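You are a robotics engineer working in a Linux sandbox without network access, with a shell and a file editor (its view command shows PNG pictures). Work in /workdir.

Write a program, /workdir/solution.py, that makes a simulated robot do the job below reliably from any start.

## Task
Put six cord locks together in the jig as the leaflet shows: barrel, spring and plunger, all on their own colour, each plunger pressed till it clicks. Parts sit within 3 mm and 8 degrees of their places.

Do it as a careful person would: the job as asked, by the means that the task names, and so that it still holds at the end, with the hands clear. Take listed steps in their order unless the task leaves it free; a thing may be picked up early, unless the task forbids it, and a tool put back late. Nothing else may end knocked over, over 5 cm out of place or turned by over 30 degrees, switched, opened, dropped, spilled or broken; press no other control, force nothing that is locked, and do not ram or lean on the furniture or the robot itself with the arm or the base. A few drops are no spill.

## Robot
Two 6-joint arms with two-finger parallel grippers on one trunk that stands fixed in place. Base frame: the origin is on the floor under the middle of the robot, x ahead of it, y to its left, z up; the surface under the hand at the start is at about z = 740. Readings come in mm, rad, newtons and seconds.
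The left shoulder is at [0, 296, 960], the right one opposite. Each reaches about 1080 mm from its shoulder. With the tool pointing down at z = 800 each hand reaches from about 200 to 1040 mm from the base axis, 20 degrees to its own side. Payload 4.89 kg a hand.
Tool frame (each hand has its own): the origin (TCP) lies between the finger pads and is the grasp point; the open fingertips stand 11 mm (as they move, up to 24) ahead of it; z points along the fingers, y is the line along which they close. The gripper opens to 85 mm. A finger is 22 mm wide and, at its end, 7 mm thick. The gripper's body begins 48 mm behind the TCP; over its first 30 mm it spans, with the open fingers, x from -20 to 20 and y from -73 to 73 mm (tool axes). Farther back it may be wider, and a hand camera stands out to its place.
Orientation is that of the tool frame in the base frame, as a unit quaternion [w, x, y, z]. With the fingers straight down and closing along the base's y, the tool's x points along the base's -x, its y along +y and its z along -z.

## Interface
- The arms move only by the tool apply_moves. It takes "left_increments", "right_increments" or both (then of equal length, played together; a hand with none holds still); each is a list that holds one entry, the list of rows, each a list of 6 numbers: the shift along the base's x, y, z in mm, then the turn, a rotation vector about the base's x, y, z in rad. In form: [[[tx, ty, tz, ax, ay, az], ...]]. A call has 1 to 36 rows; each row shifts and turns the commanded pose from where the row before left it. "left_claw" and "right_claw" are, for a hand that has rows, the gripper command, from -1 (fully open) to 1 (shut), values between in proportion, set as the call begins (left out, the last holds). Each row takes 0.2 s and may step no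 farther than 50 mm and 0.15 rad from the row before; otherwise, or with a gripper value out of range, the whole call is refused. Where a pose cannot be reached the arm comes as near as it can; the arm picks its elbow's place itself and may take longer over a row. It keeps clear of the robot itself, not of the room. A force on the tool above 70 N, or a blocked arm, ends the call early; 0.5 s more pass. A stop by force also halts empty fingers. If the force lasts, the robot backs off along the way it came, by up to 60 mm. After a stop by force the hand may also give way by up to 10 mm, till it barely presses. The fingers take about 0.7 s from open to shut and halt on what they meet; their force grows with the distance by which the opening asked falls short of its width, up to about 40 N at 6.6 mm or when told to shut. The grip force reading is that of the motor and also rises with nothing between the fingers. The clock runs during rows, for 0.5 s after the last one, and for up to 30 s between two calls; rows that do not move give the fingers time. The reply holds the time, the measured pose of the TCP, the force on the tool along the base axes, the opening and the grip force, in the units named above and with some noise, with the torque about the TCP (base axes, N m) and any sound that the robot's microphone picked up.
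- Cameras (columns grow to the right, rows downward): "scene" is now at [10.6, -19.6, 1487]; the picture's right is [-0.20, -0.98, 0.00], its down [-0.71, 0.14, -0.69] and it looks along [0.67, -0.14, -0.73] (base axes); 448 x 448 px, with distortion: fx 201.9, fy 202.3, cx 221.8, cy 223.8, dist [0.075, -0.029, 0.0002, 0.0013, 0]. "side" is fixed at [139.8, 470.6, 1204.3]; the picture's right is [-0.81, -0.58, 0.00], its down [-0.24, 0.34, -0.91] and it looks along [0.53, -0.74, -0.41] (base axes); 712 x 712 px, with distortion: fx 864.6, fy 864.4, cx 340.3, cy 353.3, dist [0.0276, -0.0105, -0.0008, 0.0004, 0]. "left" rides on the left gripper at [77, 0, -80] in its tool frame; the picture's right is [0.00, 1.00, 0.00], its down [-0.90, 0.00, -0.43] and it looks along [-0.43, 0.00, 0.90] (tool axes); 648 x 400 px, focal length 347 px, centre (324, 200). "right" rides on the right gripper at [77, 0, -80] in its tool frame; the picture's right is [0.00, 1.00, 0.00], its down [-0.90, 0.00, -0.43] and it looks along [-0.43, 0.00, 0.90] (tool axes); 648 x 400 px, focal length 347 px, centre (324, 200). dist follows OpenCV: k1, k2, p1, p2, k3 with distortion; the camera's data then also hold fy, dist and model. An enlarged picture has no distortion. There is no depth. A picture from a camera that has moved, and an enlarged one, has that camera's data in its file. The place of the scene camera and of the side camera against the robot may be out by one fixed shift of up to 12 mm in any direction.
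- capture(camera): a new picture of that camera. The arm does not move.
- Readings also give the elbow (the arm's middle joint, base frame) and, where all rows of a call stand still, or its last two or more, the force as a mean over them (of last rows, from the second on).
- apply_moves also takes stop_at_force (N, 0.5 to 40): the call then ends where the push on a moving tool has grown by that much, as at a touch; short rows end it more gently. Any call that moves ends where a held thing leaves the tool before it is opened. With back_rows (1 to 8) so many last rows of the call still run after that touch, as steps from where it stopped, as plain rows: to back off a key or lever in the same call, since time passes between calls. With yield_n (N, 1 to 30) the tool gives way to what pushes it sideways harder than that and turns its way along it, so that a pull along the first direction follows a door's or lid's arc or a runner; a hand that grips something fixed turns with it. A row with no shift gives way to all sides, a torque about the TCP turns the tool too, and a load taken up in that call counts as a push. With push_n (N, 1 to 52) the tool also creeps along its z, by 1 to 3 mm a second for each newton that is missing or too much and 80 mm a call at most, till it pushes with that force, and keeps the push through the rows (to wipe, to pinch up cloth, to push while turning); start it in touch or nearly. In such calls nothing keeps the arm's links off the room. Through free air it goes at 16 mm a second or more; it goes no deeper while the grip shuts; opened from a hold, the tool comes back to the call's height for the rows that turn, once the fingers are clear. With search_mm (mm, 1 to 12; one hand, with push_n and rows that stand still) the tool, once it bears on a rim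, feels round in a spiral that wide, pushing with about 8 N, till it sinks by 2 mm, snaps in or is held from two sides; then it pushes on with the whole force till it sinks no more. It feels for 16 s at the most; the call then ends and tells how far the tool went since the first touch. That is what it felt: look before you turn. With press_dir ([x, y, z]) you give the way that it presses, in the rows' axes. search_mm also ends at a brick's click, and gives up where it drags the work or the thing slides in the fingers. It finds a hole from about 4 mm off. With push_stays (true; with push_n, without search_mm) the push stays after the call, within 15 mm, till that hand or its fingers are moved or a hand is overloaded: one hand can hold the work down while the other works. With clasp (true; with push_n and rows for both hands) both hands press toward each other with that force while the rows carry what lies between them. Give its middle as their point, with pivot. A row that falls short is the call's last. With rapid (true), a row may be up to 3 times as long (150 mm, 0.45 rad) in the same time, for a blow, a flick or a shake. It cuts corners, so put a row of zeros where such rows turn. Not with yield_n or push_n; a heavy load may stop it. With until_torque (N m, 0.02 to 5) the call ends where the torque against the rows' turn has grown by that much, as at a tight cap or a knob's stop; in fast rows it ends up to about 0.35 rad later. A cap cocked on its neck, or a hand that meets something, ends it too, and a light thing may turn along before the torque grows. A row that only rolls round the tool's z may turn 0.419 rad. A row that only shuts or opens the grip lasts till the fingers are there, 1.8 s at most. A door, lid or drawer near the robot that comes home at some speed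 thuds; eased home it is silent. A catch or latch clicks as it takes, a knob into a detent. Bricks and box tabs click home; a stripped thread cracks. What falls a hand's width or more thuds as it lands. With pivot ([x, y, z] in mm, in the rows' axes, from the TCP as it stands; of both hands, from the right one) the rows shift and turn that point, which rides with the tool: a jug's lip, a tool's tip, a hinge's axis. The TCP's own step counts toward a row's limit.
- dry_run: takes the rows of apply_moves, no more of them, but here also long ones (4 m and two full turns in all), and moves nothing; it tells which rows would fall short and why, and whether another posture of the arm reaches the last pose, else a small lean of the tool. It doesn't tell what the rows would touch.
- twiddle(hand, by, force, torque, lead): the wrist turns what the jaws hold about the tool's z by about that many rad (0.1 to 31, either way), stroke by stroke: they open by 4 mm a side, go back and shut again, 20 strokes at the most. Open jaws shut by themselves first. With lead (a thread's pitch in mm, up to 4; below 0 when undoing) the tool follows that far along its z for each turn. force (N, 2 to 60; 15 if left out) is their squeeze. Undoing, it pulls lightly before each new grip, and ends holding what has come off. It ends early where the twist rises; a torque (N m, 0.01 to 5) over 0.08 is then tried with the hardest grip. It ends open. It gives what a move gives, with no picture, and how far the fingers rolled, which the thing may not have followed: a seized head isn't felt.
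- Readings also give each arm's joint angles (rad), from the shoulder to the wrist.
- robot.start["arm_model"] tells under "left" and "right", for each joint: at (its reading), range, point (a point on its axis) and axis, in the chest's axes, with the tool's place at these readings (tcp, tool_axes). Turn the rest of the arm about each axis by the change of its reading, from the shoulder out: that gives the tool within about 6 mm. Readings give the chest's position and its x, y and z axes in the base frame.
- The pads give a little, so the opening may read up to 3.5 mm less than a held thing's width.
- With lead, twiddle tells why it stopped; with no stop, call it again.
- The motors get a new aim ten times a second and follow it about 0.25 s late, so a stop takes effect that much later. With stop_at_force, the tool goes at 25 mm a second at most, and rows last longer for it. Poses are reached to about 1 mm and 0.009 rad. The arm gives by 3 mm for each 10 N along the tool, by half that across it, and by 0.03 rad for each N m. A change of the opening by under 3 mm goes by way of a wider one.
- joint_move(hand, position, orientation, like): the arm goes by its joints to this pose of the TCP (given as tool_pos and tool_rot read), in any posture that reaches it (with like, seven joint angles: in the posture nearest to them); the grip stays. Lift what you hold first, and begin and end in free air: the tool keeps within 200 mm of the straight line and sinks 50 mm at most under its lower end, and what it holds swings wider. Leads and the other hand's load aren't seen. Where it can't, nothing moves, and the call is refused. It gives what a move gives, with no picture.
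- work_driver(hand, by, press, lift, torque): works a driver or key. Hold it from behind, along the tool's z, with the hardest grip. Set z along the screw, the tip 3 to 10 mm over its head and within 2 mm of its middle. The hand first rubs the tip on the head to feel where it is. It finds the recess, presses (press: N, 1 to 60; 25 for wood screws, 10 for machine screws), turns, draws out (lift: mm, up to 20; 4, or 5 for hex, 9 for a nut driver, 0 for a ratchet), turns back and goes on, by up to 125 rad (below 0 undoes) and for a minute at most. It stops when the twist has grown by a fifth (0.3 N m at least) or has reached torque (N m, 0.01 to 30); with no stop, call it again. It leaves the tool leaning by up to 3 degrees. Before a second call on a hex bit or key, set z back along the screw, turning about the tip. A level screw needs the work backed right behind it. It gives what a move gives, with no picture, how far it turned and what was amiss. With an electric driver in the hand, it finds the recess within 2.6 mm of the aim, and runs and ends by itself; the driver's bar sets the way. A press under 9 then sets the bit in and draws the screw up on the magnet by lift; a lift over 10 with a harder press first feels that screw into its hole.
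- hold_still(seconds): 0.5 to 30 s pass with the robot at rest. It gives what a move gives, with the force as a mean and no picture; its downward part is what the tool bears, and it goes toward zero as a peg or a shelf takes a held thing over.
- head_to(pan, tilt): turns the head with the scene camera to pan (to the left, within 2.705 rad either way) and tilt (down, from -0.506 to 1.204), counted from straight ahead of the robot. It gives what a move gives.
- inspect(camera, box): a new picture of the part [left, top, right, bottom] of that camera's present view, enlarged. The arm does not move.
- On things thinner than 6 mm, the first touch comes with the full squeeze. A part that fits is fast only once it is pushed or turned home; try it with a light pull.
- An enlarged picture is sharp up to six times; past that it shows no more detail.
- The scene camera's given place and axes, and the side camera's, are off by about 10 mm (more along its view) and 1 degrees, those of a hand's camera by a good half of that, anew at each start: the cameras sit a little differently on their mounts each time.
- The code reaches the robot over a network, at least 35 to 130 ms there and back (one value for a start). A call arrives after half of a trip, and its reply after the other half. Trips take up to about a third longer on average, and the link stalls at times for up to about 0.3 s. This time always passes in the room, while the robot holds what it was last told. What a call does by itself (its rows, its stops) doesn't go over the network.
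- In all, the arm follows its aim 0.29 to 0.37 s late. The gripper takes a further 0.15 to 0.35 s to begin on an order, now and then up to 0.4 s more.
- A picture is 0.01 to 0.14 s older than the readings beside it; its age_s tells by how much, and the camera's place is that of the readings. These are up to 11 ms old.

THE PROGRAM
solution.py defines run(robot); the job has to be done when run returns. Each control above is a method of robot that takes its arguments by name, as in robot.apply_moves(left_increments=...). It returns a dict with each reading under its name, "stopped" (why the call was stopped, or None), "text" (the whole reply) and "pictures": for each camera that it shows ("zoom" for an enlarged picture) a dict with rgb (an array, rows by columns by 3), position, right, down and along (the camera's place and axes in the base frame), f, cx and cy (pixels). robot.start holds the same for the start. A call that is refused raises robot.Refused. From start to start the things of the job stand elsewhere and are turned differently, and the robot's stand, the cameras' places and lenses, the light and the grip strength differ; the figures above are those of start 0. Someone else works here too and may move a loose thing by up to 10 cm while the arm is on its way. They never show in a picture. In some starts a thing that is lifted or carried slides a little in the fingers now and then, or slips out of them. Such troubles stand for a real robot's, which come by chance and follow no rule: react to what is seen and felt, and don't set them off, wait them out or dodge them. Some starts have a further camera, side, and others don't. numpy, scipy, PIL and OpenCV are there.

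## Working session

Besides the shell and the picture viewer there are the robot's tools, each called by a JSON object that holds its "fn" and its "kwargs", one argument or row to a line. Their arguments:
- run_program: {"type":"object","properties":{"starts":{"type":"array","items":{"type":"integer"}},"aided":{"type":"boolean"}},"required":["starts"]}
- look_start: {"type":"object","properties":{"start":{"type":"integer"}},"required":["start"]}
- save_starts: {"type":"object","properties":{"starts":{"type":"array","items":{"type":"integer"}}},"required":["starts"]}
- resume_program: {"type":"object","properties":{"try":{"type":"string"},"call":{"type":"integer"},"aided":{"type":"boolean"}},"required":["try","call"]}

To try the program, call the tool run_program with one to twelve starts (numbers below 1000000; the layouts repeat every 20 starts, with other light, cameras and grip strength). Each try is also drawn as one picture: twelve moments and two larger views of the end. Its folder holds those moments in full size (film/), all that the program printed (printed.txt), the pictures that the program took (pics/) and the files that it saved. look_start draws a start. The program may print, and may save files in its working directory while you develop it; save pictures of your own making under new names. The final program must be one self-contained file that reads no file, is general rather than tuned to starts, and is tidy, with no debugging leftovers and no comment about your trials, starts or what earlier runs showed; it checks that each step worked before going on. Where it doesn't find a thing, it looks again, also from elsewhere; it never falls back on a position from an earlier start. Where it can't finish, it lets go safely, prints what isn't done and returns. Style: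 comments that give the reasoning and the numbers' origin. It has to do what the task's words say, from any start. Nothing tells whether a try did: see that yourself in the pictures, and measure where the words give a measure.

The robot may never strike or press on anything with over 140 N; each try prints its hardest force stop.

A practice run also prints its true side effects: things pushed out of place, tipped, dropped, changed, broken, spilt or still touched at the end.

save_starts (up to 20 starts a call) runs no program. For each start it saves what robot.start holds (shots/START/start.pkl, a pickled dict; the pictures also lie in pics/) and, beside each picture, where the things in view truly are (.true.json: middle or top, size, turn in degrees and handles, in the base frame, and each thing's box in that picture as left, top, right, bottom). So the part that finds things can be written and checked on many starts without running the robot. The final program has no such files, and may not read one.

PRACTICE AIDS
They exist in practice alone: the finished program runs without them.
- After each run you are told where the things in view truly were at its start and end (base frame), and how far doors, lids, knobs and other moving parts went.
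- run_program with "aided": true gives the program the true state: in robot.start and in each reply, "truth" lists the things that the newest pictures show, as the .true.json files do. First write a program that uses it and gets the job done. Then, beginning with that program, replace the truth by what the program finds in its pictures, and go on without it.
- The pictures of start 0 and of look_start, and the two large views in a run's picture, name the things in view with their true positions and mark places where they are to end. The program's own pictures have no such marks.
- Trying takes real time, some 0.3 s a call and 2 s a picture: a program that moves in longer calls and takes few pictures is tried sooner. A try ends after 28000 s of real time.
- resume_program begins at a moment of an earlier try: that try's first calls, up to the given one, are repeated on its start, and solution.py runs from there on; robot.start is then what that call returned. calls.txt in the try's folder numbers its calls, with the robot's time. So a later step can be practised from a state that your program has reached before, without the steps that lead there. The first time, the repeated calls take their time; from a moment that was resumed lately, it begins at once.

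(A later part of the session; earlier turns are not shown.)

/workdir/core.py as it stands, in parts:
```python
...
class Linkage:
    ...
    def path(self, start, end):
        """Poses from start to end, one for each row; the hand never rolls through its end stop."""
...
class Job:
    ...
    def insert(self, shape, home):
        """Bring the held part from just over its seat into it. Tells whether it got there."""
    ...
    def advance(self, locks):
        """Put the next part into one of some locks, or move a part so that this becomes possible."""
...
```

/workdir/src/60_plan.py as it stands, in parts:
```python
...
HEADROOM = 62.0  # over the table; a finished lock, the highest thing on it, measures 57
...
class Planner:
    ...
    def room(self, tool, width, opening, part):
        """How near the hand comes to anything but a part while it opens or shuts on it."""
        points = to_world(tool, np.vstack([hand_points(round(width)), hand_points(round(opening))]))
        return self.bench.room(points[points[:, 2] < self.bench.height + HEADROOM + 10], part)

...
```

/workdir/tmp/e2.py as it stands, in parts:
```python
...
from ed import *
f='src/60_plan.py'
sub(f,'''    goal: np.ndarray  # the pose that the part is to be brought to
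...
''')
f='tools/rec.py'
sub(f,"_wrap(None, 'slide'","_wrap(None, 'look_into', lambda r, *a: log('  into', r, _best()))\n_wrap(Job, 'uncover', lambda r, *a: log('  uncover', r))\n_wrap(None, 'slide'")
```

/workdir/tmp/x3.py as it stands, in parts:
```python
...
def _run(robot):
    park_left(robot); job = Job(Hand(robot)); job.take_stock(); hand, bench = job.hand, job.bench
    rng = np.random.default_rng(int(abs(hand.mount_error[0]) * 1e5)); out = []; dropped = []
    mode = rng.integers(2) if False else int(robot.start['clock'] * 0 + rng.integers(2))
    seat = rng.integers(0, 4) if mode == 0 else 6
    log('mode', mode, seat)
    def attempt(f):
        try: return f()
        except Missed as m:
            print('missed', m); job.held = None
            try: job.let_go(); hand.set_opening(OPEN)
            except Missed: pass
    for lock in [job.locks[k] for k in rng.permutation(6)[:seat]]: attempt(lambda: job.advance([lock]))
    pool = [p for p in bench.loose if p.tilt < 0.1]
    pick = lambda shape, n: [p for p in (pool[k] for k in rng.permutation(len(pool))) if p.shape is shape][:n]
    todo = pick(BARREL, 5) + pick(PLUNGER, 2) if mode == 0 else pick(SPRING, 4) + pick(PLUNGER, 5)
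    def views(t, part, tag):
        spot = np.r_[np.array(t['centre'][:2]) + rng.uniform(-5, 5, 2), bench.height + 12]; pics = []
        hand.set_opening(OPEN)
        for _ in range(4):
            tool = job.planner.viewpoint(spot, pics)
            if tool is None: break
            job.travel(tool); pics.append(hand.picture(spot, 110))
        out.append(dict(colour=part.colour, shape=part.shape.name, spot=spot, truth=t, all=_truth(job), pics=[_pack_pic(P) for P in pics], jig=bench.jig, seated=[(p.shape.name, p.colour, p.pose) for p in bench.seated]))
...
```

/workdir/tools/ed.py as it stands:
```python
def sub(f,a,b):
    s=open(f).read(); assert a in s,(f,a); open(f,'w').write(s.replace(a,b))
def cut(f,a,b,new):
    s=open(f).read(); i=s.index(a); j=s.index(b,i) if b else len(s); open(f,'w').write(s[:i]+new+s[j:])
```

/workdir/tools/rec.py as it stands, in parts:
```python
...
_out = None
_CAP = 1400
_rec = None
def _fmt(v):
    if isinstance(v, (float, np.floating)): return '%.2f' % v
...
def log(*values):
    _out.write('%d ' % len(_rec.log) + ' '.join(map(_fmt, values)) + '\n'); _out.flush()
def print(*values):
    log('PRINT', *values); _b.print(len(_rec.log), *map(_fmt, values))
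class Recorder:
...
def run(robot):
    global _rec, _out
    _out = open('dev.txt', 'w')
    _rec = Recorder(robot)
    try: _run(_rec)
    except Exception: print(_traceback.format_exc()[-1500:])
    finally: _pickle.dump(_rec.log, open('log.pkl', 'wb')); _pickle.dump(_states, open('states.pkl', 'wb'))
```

{"fn": "run_program", "kwargs": {
  "starts": [100,101,102,104,106,107,112,116,117,118,119,125],
  "aided": true
}}

```text
start 100: the program ran to its end; ended at 270 s after 149 calls; force stops 0; side effects: none; picture: runs/018_start100/film.png
truly, at the start (base frame, mm): lock barrel middle [642.0, -355.0, 758.0], turned -97.0 degrees; barrel spring middle [563.0, -320.0, 750.0], turned 96.0 degrees; lock barrel middle [640.0, -119.0, 758.0], turned 32.0 degrees; barrel spring middle [803.0, -114.0, 750.0], turned -146.0 degrees; lock barrel middle [611.0, 123.0, 758.0], turned -105.0 degrees; barrel spring middle [884.0, -288.0, 750.0], turned 89.0 degrees; lock barrel middle [533.0, -212.0, 758.0], turned 79.0 degrees; barrel spring middle [867.0, -115.0, 750.0], turned 60.0 degrees; lock barrel middle [549.0, -26.0, 758.0], turned 32.0 degrees; barrel spring middle [708.0, -115.0, 750.0], turned 7.0 degrees; lock barrel middle [534.0, -75.0, 758.0], turned 174.0 degrees; barrel spring middle [721.0, -361.0, 750.0], turned -30.0 degrees; oval plunger middle [841.0, -295.0, 754.0], turned 102.0 degrees; oval plunger middle [596.0, -332.0, 754.0], turned 76.0 degrees; oval plunger middle [770.0, -407.0, 758.0], turned 10.0 degrees; oval plunger middle [527.0, -417.0, 754.0], turned -166.0 degrees
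truly, at the end (base frame, mm): lock barrel middle [719.0, -178.0, 764.0], turned -90.0 degrees; barrel spring middle [563.0, -320.0, 750.0], turned 96.0 degrees; lock barrel middle [640.0, -119.0, 758.0], turned 32.0 degrees; barrel spring middle [803.0, -114.0, 750.0], turned -146.0 degrees; lock barrel middle [611.0, 123.0, 758.0], turned -105.0 degrees; barrel spring middle [884.0, -288.0, 750.0], turned 89.0 degrees; lock barrel middle [533.0, -212.0, 758.0], turned 79.0 degrees; barrel spring middle [867.0, -115.0, 750.0], turned 60.0 degrees; lock barrel middle [549.0, -26.0, 758.0], turned 32.0 degrees; barrel spring middle [708.0, -115.0, 750.0], turned 7.0 degrees; lock barrel middle [534.0, -75.0, 758.0], turned 174.0 degrees; barrel spring middle [721.0, -361.0, 750.0], turned -30.0 degrees; oval plunger middle [841.0, -295.0, 754.0], turned 102.0 degrees; oval plunger middle [596.0, -332.0, 754.0], turned 76.0 degrees; oval plunger middle [770.0, -407.0, 758.0], turned 10.0 degrees; oval plunger middle [527.0, -417.0, 754.0], turned -166.0 degrees
150 rop(part))
                      ~~~~~~~^^^^^^^^^^^^^^^^^^^^
  File "solution.py", line 1611, in attempt
    try: return f()
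                ~^^
  File "solution.py", line 1645, in <lambda>
    for part in todo: attempt(lambda: drop(part))
                                      ~~~~^^^^^^
  File "solution.py", line 1630, in drop
    g = job.planner.grasp(part, [shifted(bench.jig, 80 * UP) @ attitude(y, 0) for y in (90, -90)], [0])
  File "solution.py", line 1097, in grasp
    goal = next((goal for goal in (ends if self.reaches(tool, opening) else ())
                 if self.room(goal @ hold, width, width + 7, part) > 0.5
                 and self.reaches(goal @ hold, width + 7)), None)
  File "solution.py", line 1098, in <genexpr>
    if self.room(goal @ hold, width, width + 7, part) > 0.5
       ~~~~~~~~~^^^^^^^^^^^^^^^^^^^^^^^^^^^^^^^^^^^^^
  File "solution.py", line 1075, in room
    return self.bench.room(points[points[:, 2] < self.bench.height + HEADROOM + 10], part)
           ~~~~~~~~~~~~~~~^^^^^^^^^^^^^^^^^^^^^^^^^^^^^^^^^^^^^^^^^^^^^^^^^^^^^^^^^^^^^^^^
  File "solution.py", line 921, in room
    low, high = points.min(0) - 30, points.max(0) + 30
                ~~~~~~~~~~^^^
    return umr_minimum(a, axis, None, out, keepdims, initial, where)
ValueError: zero-size array to reduction operation minimum which has no identity

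start 101: the program ran to its end; ended at 528 s after 283 calls; force stops 0; side effects: none; picture: runs/018_start101/film.png
truly, at the start (base frame, mm): lock barrel middle [887.0, 68.0, 758.0], turned 105.0 degrees; barrel spring middle [706.0, -124.0, 750.0], turned 96.0 degrees; lock barrel middle [566.0, -115.0, 758.0], turned 157.0 degrees; barrel spring middle [847.0, -184.0, 750.0], turned 177.0 degrees; lock barrel middle [555.0, -59.0, 758.0], turned 101.0 degrees; barrel spring middle [818.0, -336.0, 750.0], turned -107.0 degrees; lock barrel middle [653.0, -123.0, 758.0], turned 120.0 degrees; barrel spring middle [528.0, -314.0, 750.0], turned 109.0 degrees; lock barrel middle [756.0, -27.0, 762.0], turned 128.0 degrees; barrel spring middle [842.0, 31.0, 750.0], turned -40.0 degrees; lock barrel middle [680.0, -242.0, 758.0], turned -136.0 degrees; barrel spring middle [842.0, -291.0, 750.0], turned 93.0 degrees; oval plunger middle [818.0, -230.0, 754.0], turned -30.0 degrees; oval plunger middle [520.0, -395.0, 754.0], turned -26.0 degrees; oval plunger middle [573.0, -333.0, 754.0], turned 78.0 degrees; oval plunger middle [624.0, -328.0, 754.0], turned 96.0 degrees
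truly, at the end (base frame, mm): lock barrel middle [846.0, -130.0, 758.0], turned 105.0 degrees; barrel spring middle [706.0, -124.0, 750.0], turned 96.0 degrees; lock barrel middle [719.0, -230.0, 764.0], turned 89.0 degrees; barrel spring middle [847.0, -184.0, 750.0], turned 177.0 degrees; lock barrel middle [719.0, -282.0, 764.0], turned 90.0 degrees; barrel spring middle [818.0, -336.0, 750.0], turned -107.0 degrees; lock barrel middle [719.0, -178.0, 764.0], turned 91.0 degrees; barrel spring middle [528.0, -314.0, 750.0], turned 109.0 degrees; lock barrel middle [771.0, -230.0, 764.0], turned 90.0 degrees; barrel spring middle [842.0, 31.0, 750.0], turned -40.0 degrees; lock barrel middle [771.0, -282.0, 764.0], turned -90.0 degrees; barrel spring middle [842.0, -291.0, 750.0], turned 93.0 degrees; oval plunger middle [818.0, -230.0, 754.0], turned -30.0 degrees; oval plunger middle [520.0, -395.0, 754.0], turned -26.0 degrees; oval plunger middle [573.0, -333.0, 754.0], turned 78.0 degrees; oval plunger middle [624.0, -328.0, 754.0], turned 96.0 degrees
284 rop(part))
                      ~~~~~~~^^^^^^^^^^^^^^^^^^^^
  File "solution.py", line 1611, in attempt
    try: return f()
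                ~^^
  File "solution.py", line 1645, in <lambda>
    for part in todo: attempt(lambda: drop(part))
                                      ~~~~^^^^^^
  File "solution.py", line 1630, in drop
    g = job.planner.grasp(part, [shifted(bench.jig, 80 * UP) @ attitude(y, 0) for y in (90, -90)], [0])
  File "solution.py", line 1097, in grasp
    goal = next((goal for goal in (ends if self.reaches(tool, opening) else ())
                 if self.room(goal @ hold, width, width + 7, part) > 0.5
                 and self.reaches(goal @ hold, width + 7)), None)
  File "solution.py", line 1098, in <genexpr>
    if self.room(goal @ hold, width, width + 7, part) > 0.5
       ~~~~~~~~~^^^^^^^^^^^^^^^^^^^^^^^^^^^^^^^^^^^^^
  File "solution.py", line 1075, in room
    return self.bench.room(points[points[:, 2] < self.bench.height + HEADROOM + 10], part)
           ~~~~~~~~~~~~~~~^^^^^^^^^^^^^^^^^^^^^^^^^^^^^^^^^^^^^^^^^^^^^^^^^^^^^^^^^^^^^^^^
  File "solution.py", line 921, in room
    low, high = points.min(0) - 30, points.max(0) + 30
                ~~~~~~~~~~^^^
    return umr_minimum(a, axis, None, out, keepdims, initial, where)
ValueError: zero-size array to reduction operation minimum which has no identity

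start 102: the program ran to its end; ended at 518 s after 280 calls; force stops 0; side effects: none; picture: runs/018_start102/film.png
truly, at the start (base frame, mm): lock barrel middle [799.0, -39.0, 758.0], turned -105.0 degrees; barrel spring middle [754.0, -339.0, 750.0], turned 45.0 degrees; lock barrel middle [492.0, -92.0, 758.0], turned 168.0 degrees; barrel spring middle [787.0, -127.0, 750.0], turned -40.0 degrees; lock barrel middle [573.0, -108.0, 758.0], turned 177.0 degrees; barrel spring middle [471.0, -189.0, 750.0], turned -100.0 degrees; lock barrel middle [834.0, 82.0, 758.0], turned 70.0 degrees; barrel spring middle [495.0, -395.0, 750.0], turned 115.0 degrees; lock barrel middle [780.0, 69.0, 758.0], turned 31.0 degrees; barrel spring middle [578.0, -324.0, 750.0], turned -27.0 degrees; lock barrel middle [723.0, -10.0, 762.0], turned 156.0 degrees; barrel spring middle [616.0, -138.0, 750.0], turned 133.0 degrees; oval plunger middle [804.0, -223.0, 754.0], turned -165.0 degrees; oval plunger middle [699.0, -340.0, 754.0], turned 93.0 degrees; oval plunger middle [642.0, -333.0, 754.0], turned 170.0 degrees; oval plunger middle [499.0, -334.0, 754.0], turned -43.0 degrees
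truly, at the end (base frame, mm): lock barrel middle [721.0, -178.0, 764.0], turned -89.0 degrees; barrel spring middle [754.0, -339.0, 750.0], turned 45.0 degrees; lock barrel middle [721.0, -230.0, 764.0], turned 88.0 degrees; barrel spring middle [787.0, -127.0, 750.0], turned -40.0 degrees; lock barrel middle [669.0, -282.0, 764.0], turned 89.0 degrees; barrel spring middle [471.0, -189.0, 750.0], turned -100.0 degrees; lock barrel middle [506.0, -29.0, 758.0], turned 70.0 degrees; barrel spring middle [495.0, -395.0, 750.0], turned 115.0 degrees; lock barrel middle [669.0, -230.0, 764.0], turned 90.0 degrees; barrel spring middle [578.0, -324.0, 750.0], turned -27.0 degrees; lock barrel middle [721.0, -282.0, 764.0], turned 90.0 degrees; barrel spring middle [616.0, -138.0, 750.0], turned 133.0 degrees; oval plunger middle [804.0, -223.0, 754.0], turned -165.0 degrees; oval plunger middle [699.0, -340.0, 754.0], turned 93.0 degrees; oval plunger middle [642.0, -333.0, 754.0], turned 170.0 degrees; oval plunger middle [499.0, -334.0, 754.0], turned -43.0 degrees
281 rop(part))
                      ~~~~~~~^^^^^^^^^^^^^^^^^^^^
  File "solution.py", line 1611, in attempt
    try: return f()
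                ~^^
  File "solution.py", line 1645, in <lambda>
    for part in todo: attempt(lambda: drop(part))
                                      ~~~~^^^^^^
  File "solution.py", line 1630, in drop
    g = job.planner.grasp(part, [shifted(bench.jig, 80 * UP) @ attitude(y, 0) for y in (90, -90)], [0])
  File "solution.py", line 1097, in grasp
    goal = next((goal for goal in (ends if self.reaches(tool, opening) else ())
                 if self.room(goal @ hold, width, width + 7, part) > 0.5
                 and self.reaches(goal @ hold, width + 7)), None)
  File "solution.py", line 1098, in <genexpr>
    if self.room(goal @ hold, width, width + 7, part) > 0.5
       ~~~~~~~~~^^^^^^^^^^^^^^^^^^^^^^^^^^^^^^^^^^^^^
  File "solution.py", line 1075, in room
    return self.bench.room(points[points[:, 2] < self.bench.height + HEADROOM + 10], part)
           ~~~~~~~~~~~~~~~^^^^^^^^^^^^^^^^^^^^^^^^^^^^^^^^^^^^^^^^^^^^^^^^^^^^^^^^^^^^^^^^
  File "solution.py", line 921, in room
    low, high = points.min(0) - 30, points.max(0) + 30
                ~~~~~~~~~~^^^
    return umr_minimum(a, axis, None, out, keepdims, initial, where)
ValueError: zero-size array to reduction operation minimum which has no identity

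start 104: the program ran to its end; ended at 348 s after 185 calls; force stops 0; side effects: none; picture: runs/018_start104/film.png
truly, at the start (base frame, mm): lock barrel middle [488.0, 163.0, 758.0], turned -56.0 degrees; barrel spring middle [757.0, -171.0, 750.0], turned -102.0 degrees; lock barrel middle [475.0, 16.0, 758.0], turned -112.0 degrees; barrel spring middle [673.0, -95.0, 750.0], turned -163.0 degrees; lock barrel middle [466.0, -61.0, 758.0], turned 10.0 degrees; barrel spring middle [770.0, -390.0, 750.0], turned -37.0 degrees; lock barrel middle [624.0, 163.0, 758.0], turned 111.0 degrees; barrel spring middle [545.0, -280.0, 750.0], turned -39.0 degrees; lock barrel middle [416.0, -88.0, 758.0], turned -90.0 degrees; barrel spring middle [687.0, -284.0, 750.0], turned 124.0 degrees; lock barrel middle [780.0, -217.0, 758.0], turned -178.0 degrees; barrel spring middle [464.0, -360.0, 750.0], turned 135.0 degrees; oval plunger middle [427.0, -349.0, 754.0], turned 142.0 degrees; oval plunger middle [731.0, -269.0, 754.0], turned 48.0 degrees; oval plunger middle [532.0, -383.0, 758.0], turned -101.0 degrees; oval plunger middle [427.0, -244.0, 754.0], turned 103.0 degrees
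truly, at the end (base frame, mm): lock barrel middle [488.0, 163.0, 758.0], turned -56.0 degrees; barrel spring middle [757.0, -171.0, 750.0], turned -102.0 degrees; lock barrel middle [475.0, 16.0, 758.0], turned -112.0 degrees; barrel spring middle [673.0, -95.0, 750.0], turned -163.0 degrees; lock barrel middle [671.0, -232.0, 764.0], turned 91.0 degrees; barrel spring middle [770.0, -390.0, 750.0], turned -37.0 degrees; lock barrel middle [624.0, 163.0, 758.0], turned 111.0 degrees; barrel spring middle [545.0, -280.0, 750.0], turned -39.0 degrees; lock barrel middle [671.0, -180.0, 764.0], turned -90.0 degrees; barrel spring middle [687.0, -284.0, 750.0], turned 124.0 degrees; lock barrel middle [619.0, -232.0, 764.0], turned -90.0 degrees; barrel spring middle [464.0, -360.0, 750.0], turned 135.0 degrees; oval plunger middle [427.0, -349.0, 754.0], turned 142.0 degrees; oval plunger middle [731.0, -269.0, 754.0], turned 48.0 degrees; oval plunger middle [532.0, -383.0, 758.0], turned -101.0 degrees; oval plunger middle [427.0, -244.0, 754.0], turned 103.0 degrees
186 rop(part))
                      ~~~~~~~^^^^^^^^^^^^^^^^^^^^
  File "solution.py", line 1611, in attempt
    try: return f()
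                ~^^
  File "solution.py", line 1645, in <lambda>
    for part in todo: attempt(lambda: drop(part))
                                      ~~~~^^^^^^
  File "solution.py", line 1630, in drop
    g = job.planner.grasp(part, [shifted(bench.jig, 80 * UP) @ attitude(y, 0) for y in (90, -90)], [0])
  File "solution.py", line 1097, in grasp
    goal = next((goal for goal in (ends if self.reaches(tool, opening) else ())
                 if self.room(goal @ hold, width, width + 7, part) > 0.5
                 and self.reaches(goal @ hold, width + 7)), None)
  File "solution.py", line 1098, in <genexpr>
    if self.room(goal @ hold, width, width + 7, part) > 0.5
       ~~~~~~~~~^^^^^^^^^^^^^^^^^^^^^^^^^^^^^^^^^^^^^
  File "solution.py", line 1075, in room
    return self.bench.room(points[points[:, 2] < self.bench.height + HEADROOM + 10], part)
           ~~~~~~~~~~~~~~~^^^^^^^^^^^^^^^^^^^^^^^^^^^^^^^^^^^^^^^^^^^^^^^^^^^^^^^^^^^^^^^^
  File "solution.py", line 921, in room
    low, high = points.min(0) - 30, points.max(0) + 30
                ~~~~~~~~~~^^^
    return umr_minimum(a, axis, None, out, keepdims, initial, where)
ValueError: zero-size array to reduction operation minimum which has no identity

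start 106: the program ran to its end; ended at 503 s after 264 calls; force stops 0; side effects: none; picture: runs/018_start106/film.png
truly, at the start (base frame, mm): lock barrel middle [847.0, 16.0, 758.0], turned 22.0 degrees; barrel spring middle [872.0, -290.0, 750.0], turned 112.0 degrees; lock barrel middle [661.0, -166.0, 758.0], turned 57.0 degrees; barrel spring middle [527.0, -231.0, 750.0], turned 114.0 degrees; lock barrel middle [676.0, -107.0, 762.0], turned 150.0 degrees; barrel spring middle [841.0, -192.0, 750.0], turned -152.0 degrees; lock barrel middle [608.0, 72.0, 758.0], turned 167.0 degrees; barrel spring middle [706.0, -384.0, 750.0], turned 38.0 degrees; lock barrel middle [677.0, -319.0, 758.0], turned -10.0 degrees; barrel spring middle [827.0, -360.0, 750.0], turned 177.0 degrees; lock barrel middle [823.0, 66.0, 758.0], turned -10.0 degrees; barrel spring middle [592.0, -411.0, 750.0], turned 49.0 degrees; oval plunger middle [802.0, -453.0, 758.0], turned -149.0 degrees; oval plunger middle [576.0, -518.0, 754.0], turned 105.0 degrees; oval plunger middle [727.0, -518.0, 758.0], turned -154.0 degrees; oval plunger middle [865.0, -549.0, 754.0], turned 140.0 degrees
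truly, at the end (base frame, mm): lock barrel middle [771.0, -228.0, 764.0], turned 90.0 degrees; barrel spring middle [872.0, -290.0, 750.0], turned 112.0 degrees; lock barrel middle [875.0, -391.0, 758.0], turned 90.0 degrees; barrel spring middle [527.0, -231.0, 750.0], turned 114.0 degrees; lock barrel middle [719.0, -332.0, 764.0], turned 89.0 degrees; barrel spring middle [841.0, -192.0, 750.0], turned -152.0 degrees; lock barrel middle [719.0, -228.0, 764.0], turned 91.0 degrees; barrel spring middle [706.0, -384.0, 750.0], turned 38.0 degrees; lock barrel middle [719.0, -280.0, 764.0], turned -89.0 degrees; barrel spring middle [827.0, -360.0, 750.0], turned 177.0 degrees; lock barrel middle [556.0, -170.0, 758.0], turned -10.0 degrees; barrel spring middle [592.0, -411.0, 750.0], turned 49.0 degrees; oval plunger middle [802.0, -453.0, 758.0], turned -149.0 degrees; oval plunger middle [576.0, -518.0, 754.0], turned 105.0 degrees; oval plunger middle [727.0, -518.0, 758.0], turned -154.0 degrees; oval plunger middle [865.0, -549.0, 754.0], turned 140.0 degrees
254 The blue barrel has slid in the fingers and is taken afresh.
265 rop(part))
                      ~~~~~~~^^^^^^^^^^^^^^^^^^^^
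  File "solution.py", line 1611, in attempt
    try: return f()
                ~^^
  File "solution.py", line 1645, in <lambda>
    for part in todo: attempt(lambda: drop(part))
                                      ~~~~^^^^^^
  File "solution.py", line 1630, in drop
    g = job.planner.grasp(part, [shifted(bench.jig, 80 * UP) @ attitude(y, 0) for y in (90, -90)], [0])
  File "solution.py", line 1097, in grasp
    goal = next((goal for goal in (ends if self.reaches(tool, opening) else ())
                 if self.room(goal @ hold, width, width + 7, part) > 0.5
                 and self.reaches(goal @ hold, width + 7)), None)
  File "solution.py", line 1098, in <genexpr>
    if self.room(goal @ hold, width, width + 7, part) > 0.5
       ~~~~~~~~~^^^^^^^^^^^^^^^^^^^^^^^^^^^^^^^^^^^^^
  File "solution.py", line 1075, in room
    return self.bench.room(points[points[:, 2] < self.bench.height + HEADROOM + 10], part)
           ~~~~~~~~~~~~~~~^^^^^^^^^^^^^^^^^^^^^^^^^^^^^^^^^^^^^^^^^^^^^^^^^^^^^^^^^^^^^^^^
  File "solution.py", line 921, in room
    low, high = points.min(0) - 30, points.max(0) + 30
                ~~~~~~~~~~^^^
    return umr_minimum(a, axis, None, out, keepdims, initial, where)
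ValueError: zero-size array to reduction operation minimum which has no identity

start 107: the program ran to its end; ended at 419 s after 223 calls; force stops 0; side effects: none; picture: runs/018_start107/film.png
truly, at the start (base frame, mm): lock barrel middle [706.0, -105.0, 758.0], turned 177.0 degrees; barrel spring middle [556.0, -314.0, 750.0], turned -75.0 degrees; lock barrel middle [435.0, -116.0, 758.0], turned -71.0 degrees; barrel spring middle [404.0, -165.0, 750.0], turned 143.0 degrees; lock barrel middle [504.0, -49.0, 762.0], turned 169.0 degrees; barrel spring middle [406.0, -51.0, 750.0], turned -39.0 degrees; lock barrel middle [415.0, 5.0, 758.0], turned -180.0 degrees; barrel spring middle [681.0, -146.0, 750.0], turned 6.0 degrees; lock barrel middle [650.0, 103.0, 758.0], turned -106.0 degrees; barrel spring middle [545.0, -129.0, 750.0], turned 160.0 degrees; lock barrel middle [494.0, 64.0, 762.0], turned -11.0 degrees; barrel spring middle [513.0, -129.0, 750.0], turned -46.0 degrees; oval plunger middle [699.0, -251.0, 754.0], turned -129.0 degrees; oval plunger middle [704.0, -493.0, 754.0], turned -27.0 degrees; oval plunger middle [419.0, -357.0, 754.0], turned 140.0 degrees; oval plunger middle [665.0, -338.0, 754.0], turned -35.0 degrees
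truly, at the end (base frame, mm): lock barrel middle [569.0, -178.0, 764.0], turned 91.0 degrees; barrel spring middle [556.0, -314.0, 750.0], turned -75.0 degrees; lock barrel middle [621.0, -230.0, 764.0], turned -90.0 degrees; barrel spring middle [404.0, -165.0, 750.0], turned 143.0 degrees; lock barrel middle [621.0, -282.0, 764.0], turned 90.0 degrees; barrel spring middle [406.0, -51.0, 750.0], turned -39.0 degrees; lock barrel middle [621.0, -178.0, 764.0], turned 91.0 degrees; barrel spring middle [681.0, -146.0, 750.0], turned 6.0 degrees; lock barrel middle [715.0, -190.0, 758.0], turned -90.0 degrees; barrel spring middle [545.0, -129.0, 750.0], turned 160.0 degrees; lock barrel middle [494.0, 64.0, 762.0], turned -11.0 degrees; barrel spring middle [513.0, -129.0, 750.0], turned -46.0 degrees; oval plunger middle [699.0, -251.0, 754.0], turned -129.0 degrees; oval plunger middle [704.0, -493.0, 754.0], turned -27.0 degrees; oval plunger middle [419.0, -357.0, 754.0], turned 140.0 degrees; oval plunger middle [665.0, -338.0, 754.0], turned -35.0 degrees
200 missed the black barrel is no longer where it was
213 The blue barrel has slid in the fingers and is taken afresh.
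224 rop(part))
                      ~~~~~~~^^^^^^^^^^^^^^^^^^^^
  File "solution.py", line 1611, in attempt
    try: return f()
                ~^^
  File "solution.py", line 1645, in <lambda>
    for part in todo: attempt(lambda: drop(part))
                                      ~~~~^^^^^^
  File "solution.py", line 1630, in drop
    g = job.planner.grasp(part, [shifted(bench.jig, 80 * UP) @ attitude(y, 0) for y in (90, -90)], [0])
  File "solution.py", line 1097, in grasp
    goal = next((goal for goal in (ends if self.reaches(tool, opening) else ())
                 if self.room(goal @ hold, width, width + 7, part) > 0.5
                 and self.reaches(goal @ hold, width + 7)), None)
  File "solution.py", line 1098, in <genexpr>
    if self.room(goal @ hold, width, width + 7, part) > 0.5
       ~~~~~~~~~^^^^^^^^^^^^^^^^^^^^^^^^^^^^^^^^^^^^^
  File "solution.py", line 1075, in room
    return self.bench.room(points[points[:, 2] < self.bench.height + HEADROOM + 10], part)
           ~~~~~~~~~~~~~~~^^^^^^^^^^^^^^^^^^^^^^^^^^^^^^^^^^^^^^^^^^^^^^^^^^^^^^^^^^^^^^^^
  File "solution.py", line 921, in room
    low, high = points.min(0) - 30, points.max(0) + 30
                ~~~~~~~~~~^^^
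    return umr_minimum(a, axis, None, out, keepdims, initial, where)
ValueError: zero-size array to reduction operation minimum which has no identity

start 112: the program ran to its end; ended at 306 s after 165 calls; force stops 0; side effects: none; picture: runs/018_start112/film.png
truly, at the start (base frame, mm): lock barrel middle [836.0, -186.0, 758.0], turned -34.0 degrees; barrel spring middle [664.0, -297.0, 750.0], turned 159.0 degrees; lock barrel middle [716.0, -76.0, 762.0], turned -33.0 degrees; barrel spring middle [583.0, -191.0, 750.0], turned 134.0 degrees; lock barrel middle [645.0, -87.0, 762.0], turned -79.0 degrees; barrel spring middle [663.0, -174.0, 750.0], turned -114.0 degrees; lock barrel middle [535.0, -126.0, 758.0], turned 49.0 degrees; barrel spring middle [574.0, -140.0, 750.0], turned 165.0 degrees; lock barrel middle [623.0, 81.0, 758.0], turned -98.0 degrees; barrel spring middle [623.0, -389.0, 750.0], turned -151.0 degrees; lock barrel middle [541.0, -354.0, 758.0], turned 30.0 degrees; barrel spring middle [518.0, -393.0, 750.0], turned 172.0 degrees; oval plunger middle [588.0, -387.0, 754.0], turned -91.0 degrees; oval plunger middle [524.0, -446.0, 754.0], turned -10.0 degrees; oval plunger middle [528.0, -245.0, 754.0], turned -10.0 degrees; oval plunger middle [541.0, -294.0, 754.0], turned -149.0 degrees
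truly, at the end (base frame, mm): lock barrel middle [836.0, -186.0, 758.0], turned -34.0 degrees; barrel spring middle [664.0, -297.0, 750.0], turned 159.0 degrees; lock barrel middle [771.0, -280.0, 764.0], turned -90.0 degrees; barrel spring middle [583.0, -191.0, 750.0], turned 134.0 degrees; lock barrel middle [645.0, -87.0, 762.0], turned -79.0 degrees; barrel spring middle [663.0, -174.0, 750.0], turned -114.0 degrees; lock barrel middle [535.0, -126.0, 758.0], turned 49.0 degrees; barrel spring middle [574.0, -140.0, 750.0], turned 165.0 degrees; lock barrel middle [623.0, 81.0, 758.0], turned -98.0 degrees; barrel spring middle [623.0, -389.0, 750.0], turned -151.0 degrees; lock barrel middle [719.0, -332.0, 764.0], turned 90.0 degrees; barrel spring middle [518.0, -393.0, 750.0], turned 172.0 degrees; oval plunger middle [588.0, -387.0, 754.0], turned -91.0 degrees; oval plunger middle [524.0, -446.0, 754.0], turned -10.0 degrees; oval plunger middle [528.0, -245.0, 754.0], turned -10.0 degrees; oval plunger middle [541.0, -294.0, 754.0], turned -149.0 degrees
166 rop(part))
                      ~~~~~~~^^^^^^^^^^^^^^^^^^^^
  File "solution.py", line 1611, in attempt
    try: return f()
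                ~^^
  File "solution.py", line 1645, in <lambda>
    for part in todo: attempt(lambda: drop(part))
                                      ~~~~^^^^^^
  File "solution.py", line 1630, in drop
    g = job.planner.grasp(part, [shifted(bench.jig, 80 * UP) @ attitude(y, 0) for y in (90, -90)], [0])
  File "solution.py", line 1097, in grasp
    goal = next((goal for goal in (ends if self.reaches(tool, opening) else ())
                 if self.room(goal @ hold, width, width + 7, part) > 0.5
                 and self.reaches(goal @ hold, width + 7)), None)
  File "solution.py", line 1098, in <genexpr>
    if self.room(goal @ hold, width, width + 7, part) > 0.5
       ~~~~~~~~~^^^^^^^^^^^^^^^^^^^^^^^^^^^^^^^^^^^^^
  File "solution.py", line 1075, in room
    return self.bench.room(points[points[:, 2] < self.bench.height + HEADROOM + 10], part)
           ~~~~~~~~~~~~~~~^^^^^^^^^^^^^^^^^^^^^^^^^^^^^^^^^^^^^^^^^^^^^^^^^^^^^^^^^^^^^^^^
  File "solution.py", line 921, in room
    low, high = points.min(0) - 30, points.max(0) + 30
                ~~~~~~~~~~^^^
    return umr_minimum(a, axis, None, out, keepdims, initial, where)
ValueError: zero-size array to reduction operation minimum which has no identity

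start 116: the program ran to its end; ended at 438 s after 232 calls; force stops 0; side effects: none; picture: runs/018_start116/film.png
truly, at the start (base frame, mm): lock barrel middle [647.0, 56.0, 762.0], turned -169.0 degrees; barrel spring middle [787.0, -142.0, 750.0], turned -25.0 degrees; lock barrel middle [475.0, -18.0, 758.0], turned 107.0 degrees; barrel spring middle [797.0, -258.0, 750.0], turned -55.0 degrees; lock barrel middle [490.0, -184.0, 758.0], turned -80.0 degrees; barrel spring middle [481.0, -268.0, 750.0], turned 151.0 degrees; lock barrel middle [840.0, 86.0, 758.0], turned 17.0 degrees; barrel spring middle [477.0, -67.0, 750.0], turned -167.0 degrees; lock barrel middle [520.0, 145.0, 758.0], turned 133.0 degrees; barrel spring middle [564.0, -84.0, 750.0], turned 51.0 degrees; lock barrel middle [817.0, 40.0, 758.0], turned -53.0 degrees; barrel spring middle [493.0, 94.0, 750.0], turned -154.0 degrees; oval plunger middle [626.0, -119.0, 754.0], turned 158.0 degrees; oval plunger middle [833.0, -142.0, 754.0], turned 39.0 degrees; oval plunger middle [823.0, -202.0, 754.0], turned -118.0 degrees; oval plunger middle [708.0, -443.0, 758.0], turned -33.0 degrees
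truly, at the end (base frame, mm): lock barrel middle [721.0, -128.0, 764.0], turned -91.0 degrees; barrel spring middle [787.0, -142.0, 750.0], turned -25.0 degrees; lock barrel middle [669.0, -180.0, 764.0], turned 89.0 degrees; barrel spring middle [797.0, -258.0, 750.0], turned -55.0 degrees; lock barrel middle [669.0, -232.0, 764.0], turned -91.0 degrees; barrel spring middle [481.0, -268.0, 750.0], turned 151.0 degrees; lock barrel middle [796.0, -80.0, 758.0], turned 17.0 degrees; barrel spring middle [477.0, -67.0, 750.0], turned -167.0 degrees; lock barrel middle [677.0, -16.0, 754.0], turned -105.0 degrees; barrel spring middle [564.0, -84.0, 750.0], turned 51.0 degrees; lock barrel middle [721.0, -232.0, 764.0], turned -90.0 degrees; barrel spring middle [493.0, 94.0, 750.0], turned -154.0 degrees; oval plunger middle [626.0, -119.0, 754.0], turned 158.0 degrees; oval plunger middle [833.0, -142.0, 754.0], turned 39.0 degrees; oval plunger middle [823.0, -202.0, 754.0], turned -118.0 degrees; oval plunger middle [708.0, -443.0, 758.0], turned -33.0 degrees
215 missed the blue barrel has slipped
233 rop(part))
                      ~~~~~~~^^^^^^^^^^^^^^^^^^^^
  File "solution.py", line 1611, in attempt
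    try: return f()
                ~^^
  File "solution.py", line 1645, in <lambda>
    for part in todo: attempt(lambda: drop(part))
                                      ~~~~^^^^^^
  File "solution.py", line 1630, in drop
    g = job.planner.grasp(part, [shifted(bench.jig, 80 * UP) @ attitude(y, 0) for y in (90, -90)], [0])
  File "solution.py", line 1097, in grasp
    goal = next((goal for goal in (ends if self.reaches(tool, opening) else ())
                 if self.room(goal @ hold, width, width + 7, part) > 0.5
                 and self.reaches(goal @ hold, width + 7)), None)
  File "solution.py", line 1098, in <genexpr>
    if self.room(goal @ hold, width, width + 7, part) > 0.5
       ~~~~~~~~~^^^^^^^^^^^^^^^^^^^^^^^^^^^^^^^^^^^^^
  File "solution.py", line 1075, in room
    return self.bench.room(points[points[:, 2] < self.bench.height + HEADROOM + 10], part)
           ~~~~~~~~~~~~~~~^^^^^^^^^^^^^^^^^^^^^^^^^^^^^^^^^^^^^^^^^^^^^^^^^^^^^^^^^^^^^^^^
  File "solution.py", line 921, in room
    low, high = points.min(0) - 30, points.max(0) + 30
                ~~~~~~~~~~^^^
    return umr_minimum(a, axis, None, out, keepdims, initial, where)
ValueError: zero-size array to reduction operation minimum which has no identity

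start 117: the program ran to its end; ended at 314 s after 167 calls; force stops 0; side effects: none; picture: runs/018_start117/film.png
truly, at the start (base frame, mm): lock barrel middle [747.0, -46.0, 762.0], turned -50.0 degrees; barrel spring middle [504.0, -440.0, 750.0], turned 45.0 degrees; lock barrel middle [465.0, -279.0, 758.0], turned -140.0 degrees; barrel spring middle [811.0, -311.0, 750.0], turned -37.0 degrees; lock barrel middle [619.0, -164.0, 758.0], turned 128.0 degrees; barrel spring middle [476.0, -341.0, 750.0], turned 155.0 degrees; lock barrel middle [750.0, 1.0, 762.0], turned -5.0 degrees; barrel spring middle [566.0, -383.0, 750.0], turned -43.0 degrees; lock barrel middle [716.0, 69.0, 758.0], turned -89.0 degrees; barrel spring middle [476.0, -221.0, 750.0], turned 98.0 degrees; lock barrel middle [600.0, -100.0, 762.0], turned -51.0 degrees; barrel spring middle [771.0, -295.0, 750.0], turned 16.0 degrees; oval plunger middle [518.0, -384.0, 754.0], turned -50.0 degrees; oval plunger middle [673.0, -412.0, 754.0], turned 139.0 degrees; oval plunger middle [787.0, -395.0, 754.0], turned -17.0 degrees; oval plunger middle [660.0, -461.0, 758.0], turned 169.0 degrees
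truly, at the end (base frame, mm): lock barrel middle [721.0, -228.0, 764.0], turned -87.0 degrees; barrel spring middle [504.0, -440.0, 750.0], turned 45.0 degrees; lock barrel middle [465.0, -279.0, 758.0], turned -140.0 degrees; barrel spring middle [811.0, -311.0, 750.0], turned -37.0 degrees; lock barrel middle [669.0, -332.0, 764.0], turned 90.0 degrees; barrel spring middle [476.0, -341.0, 750.0], turned 155.0 degrees; lock barrel middle [750.0, 1.0, 762.0], turned -5.0 degrees; barrel spring middle [566.0, -383.0, 750.0], turned -43.0 degrees; lock barrel middle [716.0, 69.0, 758.0], turned -89.0 degrees; barrel spring middle [476.0, -221.0, 750.0], turned 98.0 degrees; lock barrel middle [600.0, -100.0, 762.0], turned -51.0 degrees; barrel spring middle [771.0, -295.0, 750.0], turned 16.0 degrees; oval plunger middle [518.0, -384.0, 754.0], turned -50.0 degrees; oval plunger middle [673.0, -412.0, 754.0], turned 139.0 degrees; oval plunger middle [787.0, -395.0, 754.0], turned -17.0 degrees; oval plunger middle [660.0, -461.0, 758.0], turned 169.0 degrees
168 rop(part))
                      ~~~~~~~^^^^^^^^^^^^^^^^^^^^
  File "solution.py", line 1611, in attempt
    try: return f()
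                ~^^
  File "solution.py", line 1645, in <lambda>
    for part in todo: attempt(lambda: drop(part))
                                      ~~~~^^^^^^
  File "solution.py", line 1630, in drop
    g = job.planner.grasp(part, [shifted(bench.jig, 80 * UP) @ attitude(y, 0) for y in (90, -90)], [0])
  File "solution.py", line 1097, in grasp
    goal = next((goal for goal in (ends if self.reaches(tool, opening) else ())
                 if self.room(goal @ hold, width, width + 7, part) > 0.5
                 and self.reaches(goal @ hold, width + 7)), None)
  File "solution.py", line 1098, in <genexpr>
    if self.room(goal @ hold, width, width + 7, part) > 0.5
       ~~~~~~~~~^^^^^^^^^^^^^^^^^^^^^^^^^^^^^^^^^^^^^
  File "solution.py", line 1075, in room
    return self.bench.room(points[points[:, 2] < self.bench.height + HEADROOM + 10], part)
           ~~~~~~~~~~~~~~~^^^^^^^^^^^^^^^^^^^^^^^^^^^^^^^^^^^^^^^^^^^^^^^^^^^^^^^^^^^^^^^^
  File "solution.py", line 921, in room
    low, high = points.min(0) - 30, points.max(0) + 30
                ~~~~~~~~~~^^^
    return umr_minimum(a, axis, None, out, keepdims, initial, where)
ValueError: zero-size array to reduction operation minimum which has no identity

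start 118: the program ran to its end; ended at 449 s after 232 calls; force stops 0; side effects: none; picture: runs/018_start118/film.png
truly, at the start (base frame, mm): lock barrel middle [483.0, -101.0, 758.0], turned -153.0 degrees; barrel spring middle [685.0, -143.0, 750.0], turned -164.0 degrees; lock barrel middle [579.0, -170.0, 758.0], turned 138.0 degrees; barrel spring middle [567.0, -120.0, 750.0], turned -72.0 degrees; lock barrel middle [579.0, -243.0, 758.0], turned 94.0 degrees; barrel spring middle [523.0, -396.0, 750.0], turned 154.0 degrees; lock barrel middle [796.0, -157.0, 758.0], turned -178.0 degrees; barrel spring middle [429.0, -269.0, 750.0], turned 65.0 degrees; lock barrel middle [592.0, -383.0, 758.0], turned -20.0 degrees; barrel spring middle [412.0, -364.0, 750.0], turned 96.0 degrees; lock barrel middle [667.0, 49.0, 762.0], turned 156.0 degrees; barrel spring middle [452.0, -374.0, 750.0], turned -112.0 degrees; oval plunger middle [441.0, -425.0, 754.0], turned 145.0 degrees; oval plunger middle [784.0, -448.0, 754.0], turned -100.0 degrees; oval plunger middle [774.0, -216.0, 754.0], turned -34.0 degrees; oval plunger middle [747.0, -374.0, 754.0], turned 89.0 degrees
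truly, at the end (base frame, mm): lock barrel middle [483.0, -101.0, 758.0], turned -153.0 degrees; barrel spring middle [685.0, -143.0, 750.0], turned -164.0 degrees; lock barrel middle [579.0, -170.0, 758.0], turned 138.0 degrees; barrel spring middle [567.0, -120.0, 750.0], turned -72.0 degrees; lock barrel middle [566.0, -282.0, 758.0], turned 93.0 degrees; barrel spring middle [523.0, -396.0, 750.0], turned 154.0 degrees; lock barrel middle [796.0, -157.0, 758.0], turned -178.0 degrees; barrel spring middle [429.0, -269.0, 750.0], turned 65.0 degrees; lock barrel middle [592.0, -383.0, 758.0], turned -20.0 degrees; barrel spring middle [412.0, -364.0, 750.0], turned 96.0 degrees; lock barrel middle [667.0, 49.0, 762.0], turned 156.0 degrees; barrel spring middle [452.0, -374.0, 750.0], turned -112.0 degrees; oval plunger middle [441.0, -425.0, 754.0], turned 145.0 degrees; oval plunger middle [784.0, -448.0, 754.0], turned -100.0 degrees; oval plunger middle [774.0, -216.0, 754.0], turned -34.0 degrees; oval plunger middle [747.0, -374.0, 754.0], turned 89.0 degrees
230 missed the black barrel is not in the fingers
233 rop(part))
                      ~~~~~~~^^^^^^^^^^^^^^^^^^^^
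  File "solution.py", line 1611, in attempt
    try: return f()
                ~^^
  File "solution.py", line 1645, in <lambda>
    for part in todo: attempt(lambda: drop(part))
                                      ~~~~^^^^^^
  File "solution.py", line 1630, in drop
    g = job.planner.grasp(part, [shifted(bench.jig, 80 * UP) @ attitude(y, 0) for y in (90, -90)], [0])
  File "solution.py", line 1097, in grasp
    goal = next((goal for goal in (ends if self.reaches(tool, opening) else ())
                 if self.room(goal @ hold, width, width + 7, part) > 0.5
                 and self.reaches(goal @ hold, width + 7)), None)
  File "solution.py", line 1098, in <genexpr>
    if self.room(goal @ hold, width, width + 7, part) > 0.5
       ~~~~~~~~~^^^^^^^^^^^^^^^^^^^^^^^^^^^^^^^^^^^^^
  File "solution.py", line 1075, in room
    return self.bench.room(points[points[:, 2] < self.bench.height + HEADROOM + 10], part)
           ~~~~~~~~~~~~~~~^^^^^^^^^^^^^^^^^^^^^^^^^^^^^^^^^^^^^^^^^^^^^^^^^^^^^^^^^^^^^^^^
  File "solution.py", line 921, in room
    low, high = points.min(0) - 30, points.max(0) + 30
                ~~~~~~~~~~^^^
    return umr_minimum(a, axis, None, out, keepdims, initial, where)
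ValueError: zero-size array to reduction operation minimum which has no identity

start 119: the program ran to its end; ended at 449 s after 238 calls; force stops 0; side effects: none; picture: runs/018_start119/film.png
truly, at the start (base frame, mm): lock barrel middle [864.0, -21.0, 758.0], turned -118.0 degrees; barrel spring middle [646.0, -171.0, 750.0], turned -84.0 degrees; lock barrel middle [581.0, -168.0, 758.0], turned 120.0 degrees; barrel spring middle [852.0, -392.0, 750.0], turned -128.0 degrees; lock barrel middle [833.0, -268.0, 758.0], turned 132.0 degrees; barrel spring middle [875.0, -297.0, 750.0], turned -113.0 degrees; lock barrel middle [674.0, -325.0, 758.0], turned -112.0 degrees; barrel spring middle [582.0, -5.0, 750.0], turned 29.0 degrees; lock barrel middle [635.0, 107.0, 758.0], turned 83.0 degrees; barrel spring middle [545.0, -251.0, 750.0], turned 53.0 degrees; lock barrel middle [821.0, -210.0, 758.0], turned 0.0 degrees; barrel spring middle [734.0, -619.0, 750.0], turned 89.0 degrees; oval plunger middle [549.0, -529.0, 754.0], turned -109.0 degrees; oval plunger middle [773.0, -462.0, 758.0], turned -177.0 degrees; oval plunger middle [901.0, -587.0, 754.0], turned 73.0 degrees; oval plunger middle [522.0, -412.0, 754.0], turned 47.0 degrees
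truly, at the end (base frame, mm): lock barrel middle [719.0, -229.0, 764.0], turned -90.0 degrees; barrel spring middle [646.0, -171.0, 750.0], turned -84.0 degrees; lock barrel middle [719.0, -281.0, 764.0], turned 88.0 degrees; barrel spring middle [852.0, -392.0, 750.0], turned -128.0 degrees; lock barrel middle [771.0, -332.0, 764.0], turned 89.0 degrees; barrel spring middle [875.0, -297.0, 750.0], turned -113.0 degrees; lock barrel middle [771.0, -228.0, 764.0], turned -91.0 degrees; barrel spring middle [582.0, -5.0, 750.0], turned 29.0 degrees; lock barrel middle [771.0, -280.0, 764.0], turned 90.0 degrees; barrel spring middle [545.0, -251.0, 750.0], turned 53.0 degrees; lock barrel middle [719.0, -332.0, 764.0], turned 90.0 degrees; barrel spring middle [734.0, -619.0, 750.0], turned 89.0 degrees; oval plunger middle [549.0, -529.0, 754.0], turned -109.0 degrees; oval plunger middle [773.0, -462.0, 758.0], turned -177.0 degrees; oval plunger middle [901.0, -587.0, 754.0], turned 73.0 degrees; oval plunger middle [522.0, -412.0, 754.0], turned 47.0 degrees
239 rop(part))
                      ~~~~~~~^^^^^^^^^^^^^^^^^^^^
  File "solution.py", line 1611, in attempt
    try: return f()
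                ~^^
  File "solution.py", line 1645, in <lambda>
    for part in todo: attempt(lambda: drop(part))
                                      ~~~~^^^^^^
  File "solution.py", line 1630, in drop
    g = job.planner.grasp(part, [shifted(bench.jig, 80 * UP) @ attitude(y, 0) for y in (90, -90)], [0])
  File "solution.py", line 1097, in grasp
    goal = next((goal for goal in (ends if self.reaches(tool, opening) else ())
                 if self.room(goal @ hold, width, width + 7, part) > 0.5
                 and self.reaches(goal @ hold, width + 7)), None)
  File "solution.py", line 1098, in <genexpr>
    if self.room(goal @ hold, width, width + 7, part) > 0.5
       ~~~~~~~~~^^^^^^^^^^^^^^^^^^^^^^^^^^^^^^^^^^^^^
  File "solution.py", line 1075, in room
    return self.bench.room(points[points[:, 2] < self.bench.height + HEADROOM + 10], part)
           ~~~~~~~~~~~~~~~^^^^^^^^^^^^^^^^^^^^^^^^^^^^^^^^^^^^^^^^^^^^^^^^^^^^^^^^^^^^^^^^
  File "solution.py", line 921, in room
    low, high = points.min(0) - 30, points.max(0) + 30
                ~~~~~~~~~~^^^
    return umr_minimum(a, axis, None, out, keepdims, initial, where)
ValueError: zero-size array to reduction operation minimum which has no identity

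start 125: the program ran to its end; ended at 343 s after 177 calls; force stops 0; side effects: none; picture: runs/018_start125/film.png
truly, at the start (base frame, mm): lock barrel middle [560.0, -285.0, 758.0], turned 162.0 degrees; barrel spring middle [540.0, -79.0, 750.0], turned -140.0 degrees; lock barrel middle [485.0, 30.0, 758.0], turned -31.0 degrees; barrel spring middle [485.0, -343.0, 750.0], turned 117.0 degrees; lock barrel middle [603.0, -11.0, 762.0], turned 12.0 degrees; barrel spring middle [729.0, -158.0, 750.0], turned 166.0 degrees; lock barrel middle [661.0, 156.0, 758.0], turned -80.0 degrees; barrel spring middle [751.0, -94.0, 750.0], turned -134.0 degrees; lock barrel middle [468.0, -48.0, 758.0], turned 113.0 degrees; barrel spring middle [562.0, -246.0, 750.0], turned -95.0 degrees; lock barrel middle [706.0, -87.0, 758.0], turned 13.0 degrees; barrel spring middle [467.0, -311.0, 750.0], turned 77.0 degrees; oval plunger middle [639.0, -298.0, 754.0], turned 85.0 degrees; oval plunger middle [567.0, -522.0, 754.0], turned 177.0 degrees; oval plunger middle [774.0, -213.0, 754.0], turned -19.0 degrees; oval plunger middle [464.0, -394.0, 754.0], turned -137.0 degrees
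truly, at the end (base frame, mm): lock barrel middle [560.0, -285.0, 758.0], turned 162.0 degrees; barrel spring middle [540.0, -79.0, 750.0], turned -140.0 degrees; lock barrel middle [485.0, 30.0, 758.0], turned -31.0 degrees; barrel spring middle [485.0, -343.0, 750.0], turned 117.0 degrees; lock barrel middle [603.0, -11.0, 762.0], turned 12.0 degrees; barrel spring middle [729.0, -158.0, 750.0], turned 166.0 degrees; lock barrel middle [661.0, 156.0, 758.0], turned -80.0 degrees; barrel spring middle [751.0, -94.0, 750.0], turned -134.0 degrees; lock barrel middle [468.0, -48.0, 758.0], turned 113.0 degrees; barrel spring middle [562.0, -246.0, 750.0], turned -95.0 degrees; lock barrel middle [671.0, -232.0, 764.0], turned 91.0 degrees; barrel spring middle [467.0, -311.0, 750.0], turned 77.0 degrees; oval plunger middle [639.0, -298.0, 754.0], turned 85.0 degrees; oval plunger middle [567.0, -522.0, 754.0], turned 177.0 degrees; oval plunger middle [774.0, -213.0, 754.0], turned -19.0 degrees; oval plunger middle [464.0, -394.0, 754.0], turned -137.0 degrees
178 rop(part))
                      ~~~~~~~^^^^^^^^^^^^^^^^^^^^
  File "solution.py", line 1611, in attempt
    try: return f()
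                ~^^
  File "solution.py", line 1645, in <lambda>
    for part in todo: attempt(lambda: drop(part))
                                      ~~~~^^^^^^
  File "solution.py", line 1630, in drop
    g = job.planner.grasp(part, [shifted(bench.jig, 80 * UP) @ attitude(y, 0) for y in (90, -90)], [0])
  File "solution.py", line 1097, in grasp
    goal = next((goal for goal in (ends if self.reaches(tool, opening) else ())
                 if self.room(goal @ hold, width, width + 7, part) > 0.5
                 and self.reaches(goal @ hold, width + 7)), None)
  File "solution.py", line 1098, in <genexpr>
    if self.room(goal @ hold, width, width + 7, part) > 0.5
       ~~~~~~~~~^^^^^^^^^^^^^^^^^^^^^^^^^^^^^^^^^^^^^
  File "solution.py", line 1075, in room
    return self.bench.room(points[points[:, 2] < self.bench.height + HEADROOM + 10], part)
           ~~~~~~~~~~~~~~~^^^^^^^^^^^^^^^^^^^^^^^^^^^^^^^^^^^^^^^^^^^^^^^^^^^^^^^^^^^^^^^^
  File "solution.py", line 921, in room
    low, high = points.min(0) - 30, points.max(0) + 30
                ~~~~~~~~~~^^^
    return umr_minimum(a, axis, None, out, keepdims, initial, where)
ValueError: zero-size array to reduction operation minimum which has no identity
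```

```bash
cd /workdir && python3 - <<'E'
import sys; sys.path.insert(0,'tools')
from ed import *
sub('src/60_plan.py',"return self.bench.room(points[points[:, 2] < self.bench.height + HEADROOM + 10], part)",
 "return self.bench.room(points[points[:, 2] < points[:, 2].min() + HEADROOM + 10], part)")
sub('tools/rec.py',"except Exception: print(_traceback.format_exc()[-1500:])","except Exception as e: log(_traceback.format_exc()); _b.print('CRASH', repr(e)[:150])")
sub('tools/rec.py',"    log('PRINT', *values); _b.print(len(_rec.log), *map(_fmt, values))","    log('PRINT', *values); _said[0] += 1\n    if _said[0] < 7 or str(values[0])[:3] in ('Not', 'All'): _b.print(len(_rec.log), ' '.join(map(_fmt, values))[:110])")
sub('tools/rec.py',"_CAP = 1400\n","_CAP = 1400\n_said = [0]\n")
sub('tmp/x3.py',"seat = rng.integers(0, 4) if mode == 0 else 6","seat = rng.integers(0, 3) if mode == 0 else 6")
sub('tmp/x3.py',"    for lock in [job.locks[k] for k in rng.permutation(6)[:seat]]: attempt(lambda: job.advance([lock]))\n","    for lock in [job.locks[k] for k in rng.permutation(6)[:seat]]:\n        for _ in range(2):\n            if lock.has == 0: attempt(lambda: job.advance([lock]))\n")
E
rm -rf runs/018_*; tools/build.sh tools/rec.py tmp/x3.py
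```

```text
(no output)
```

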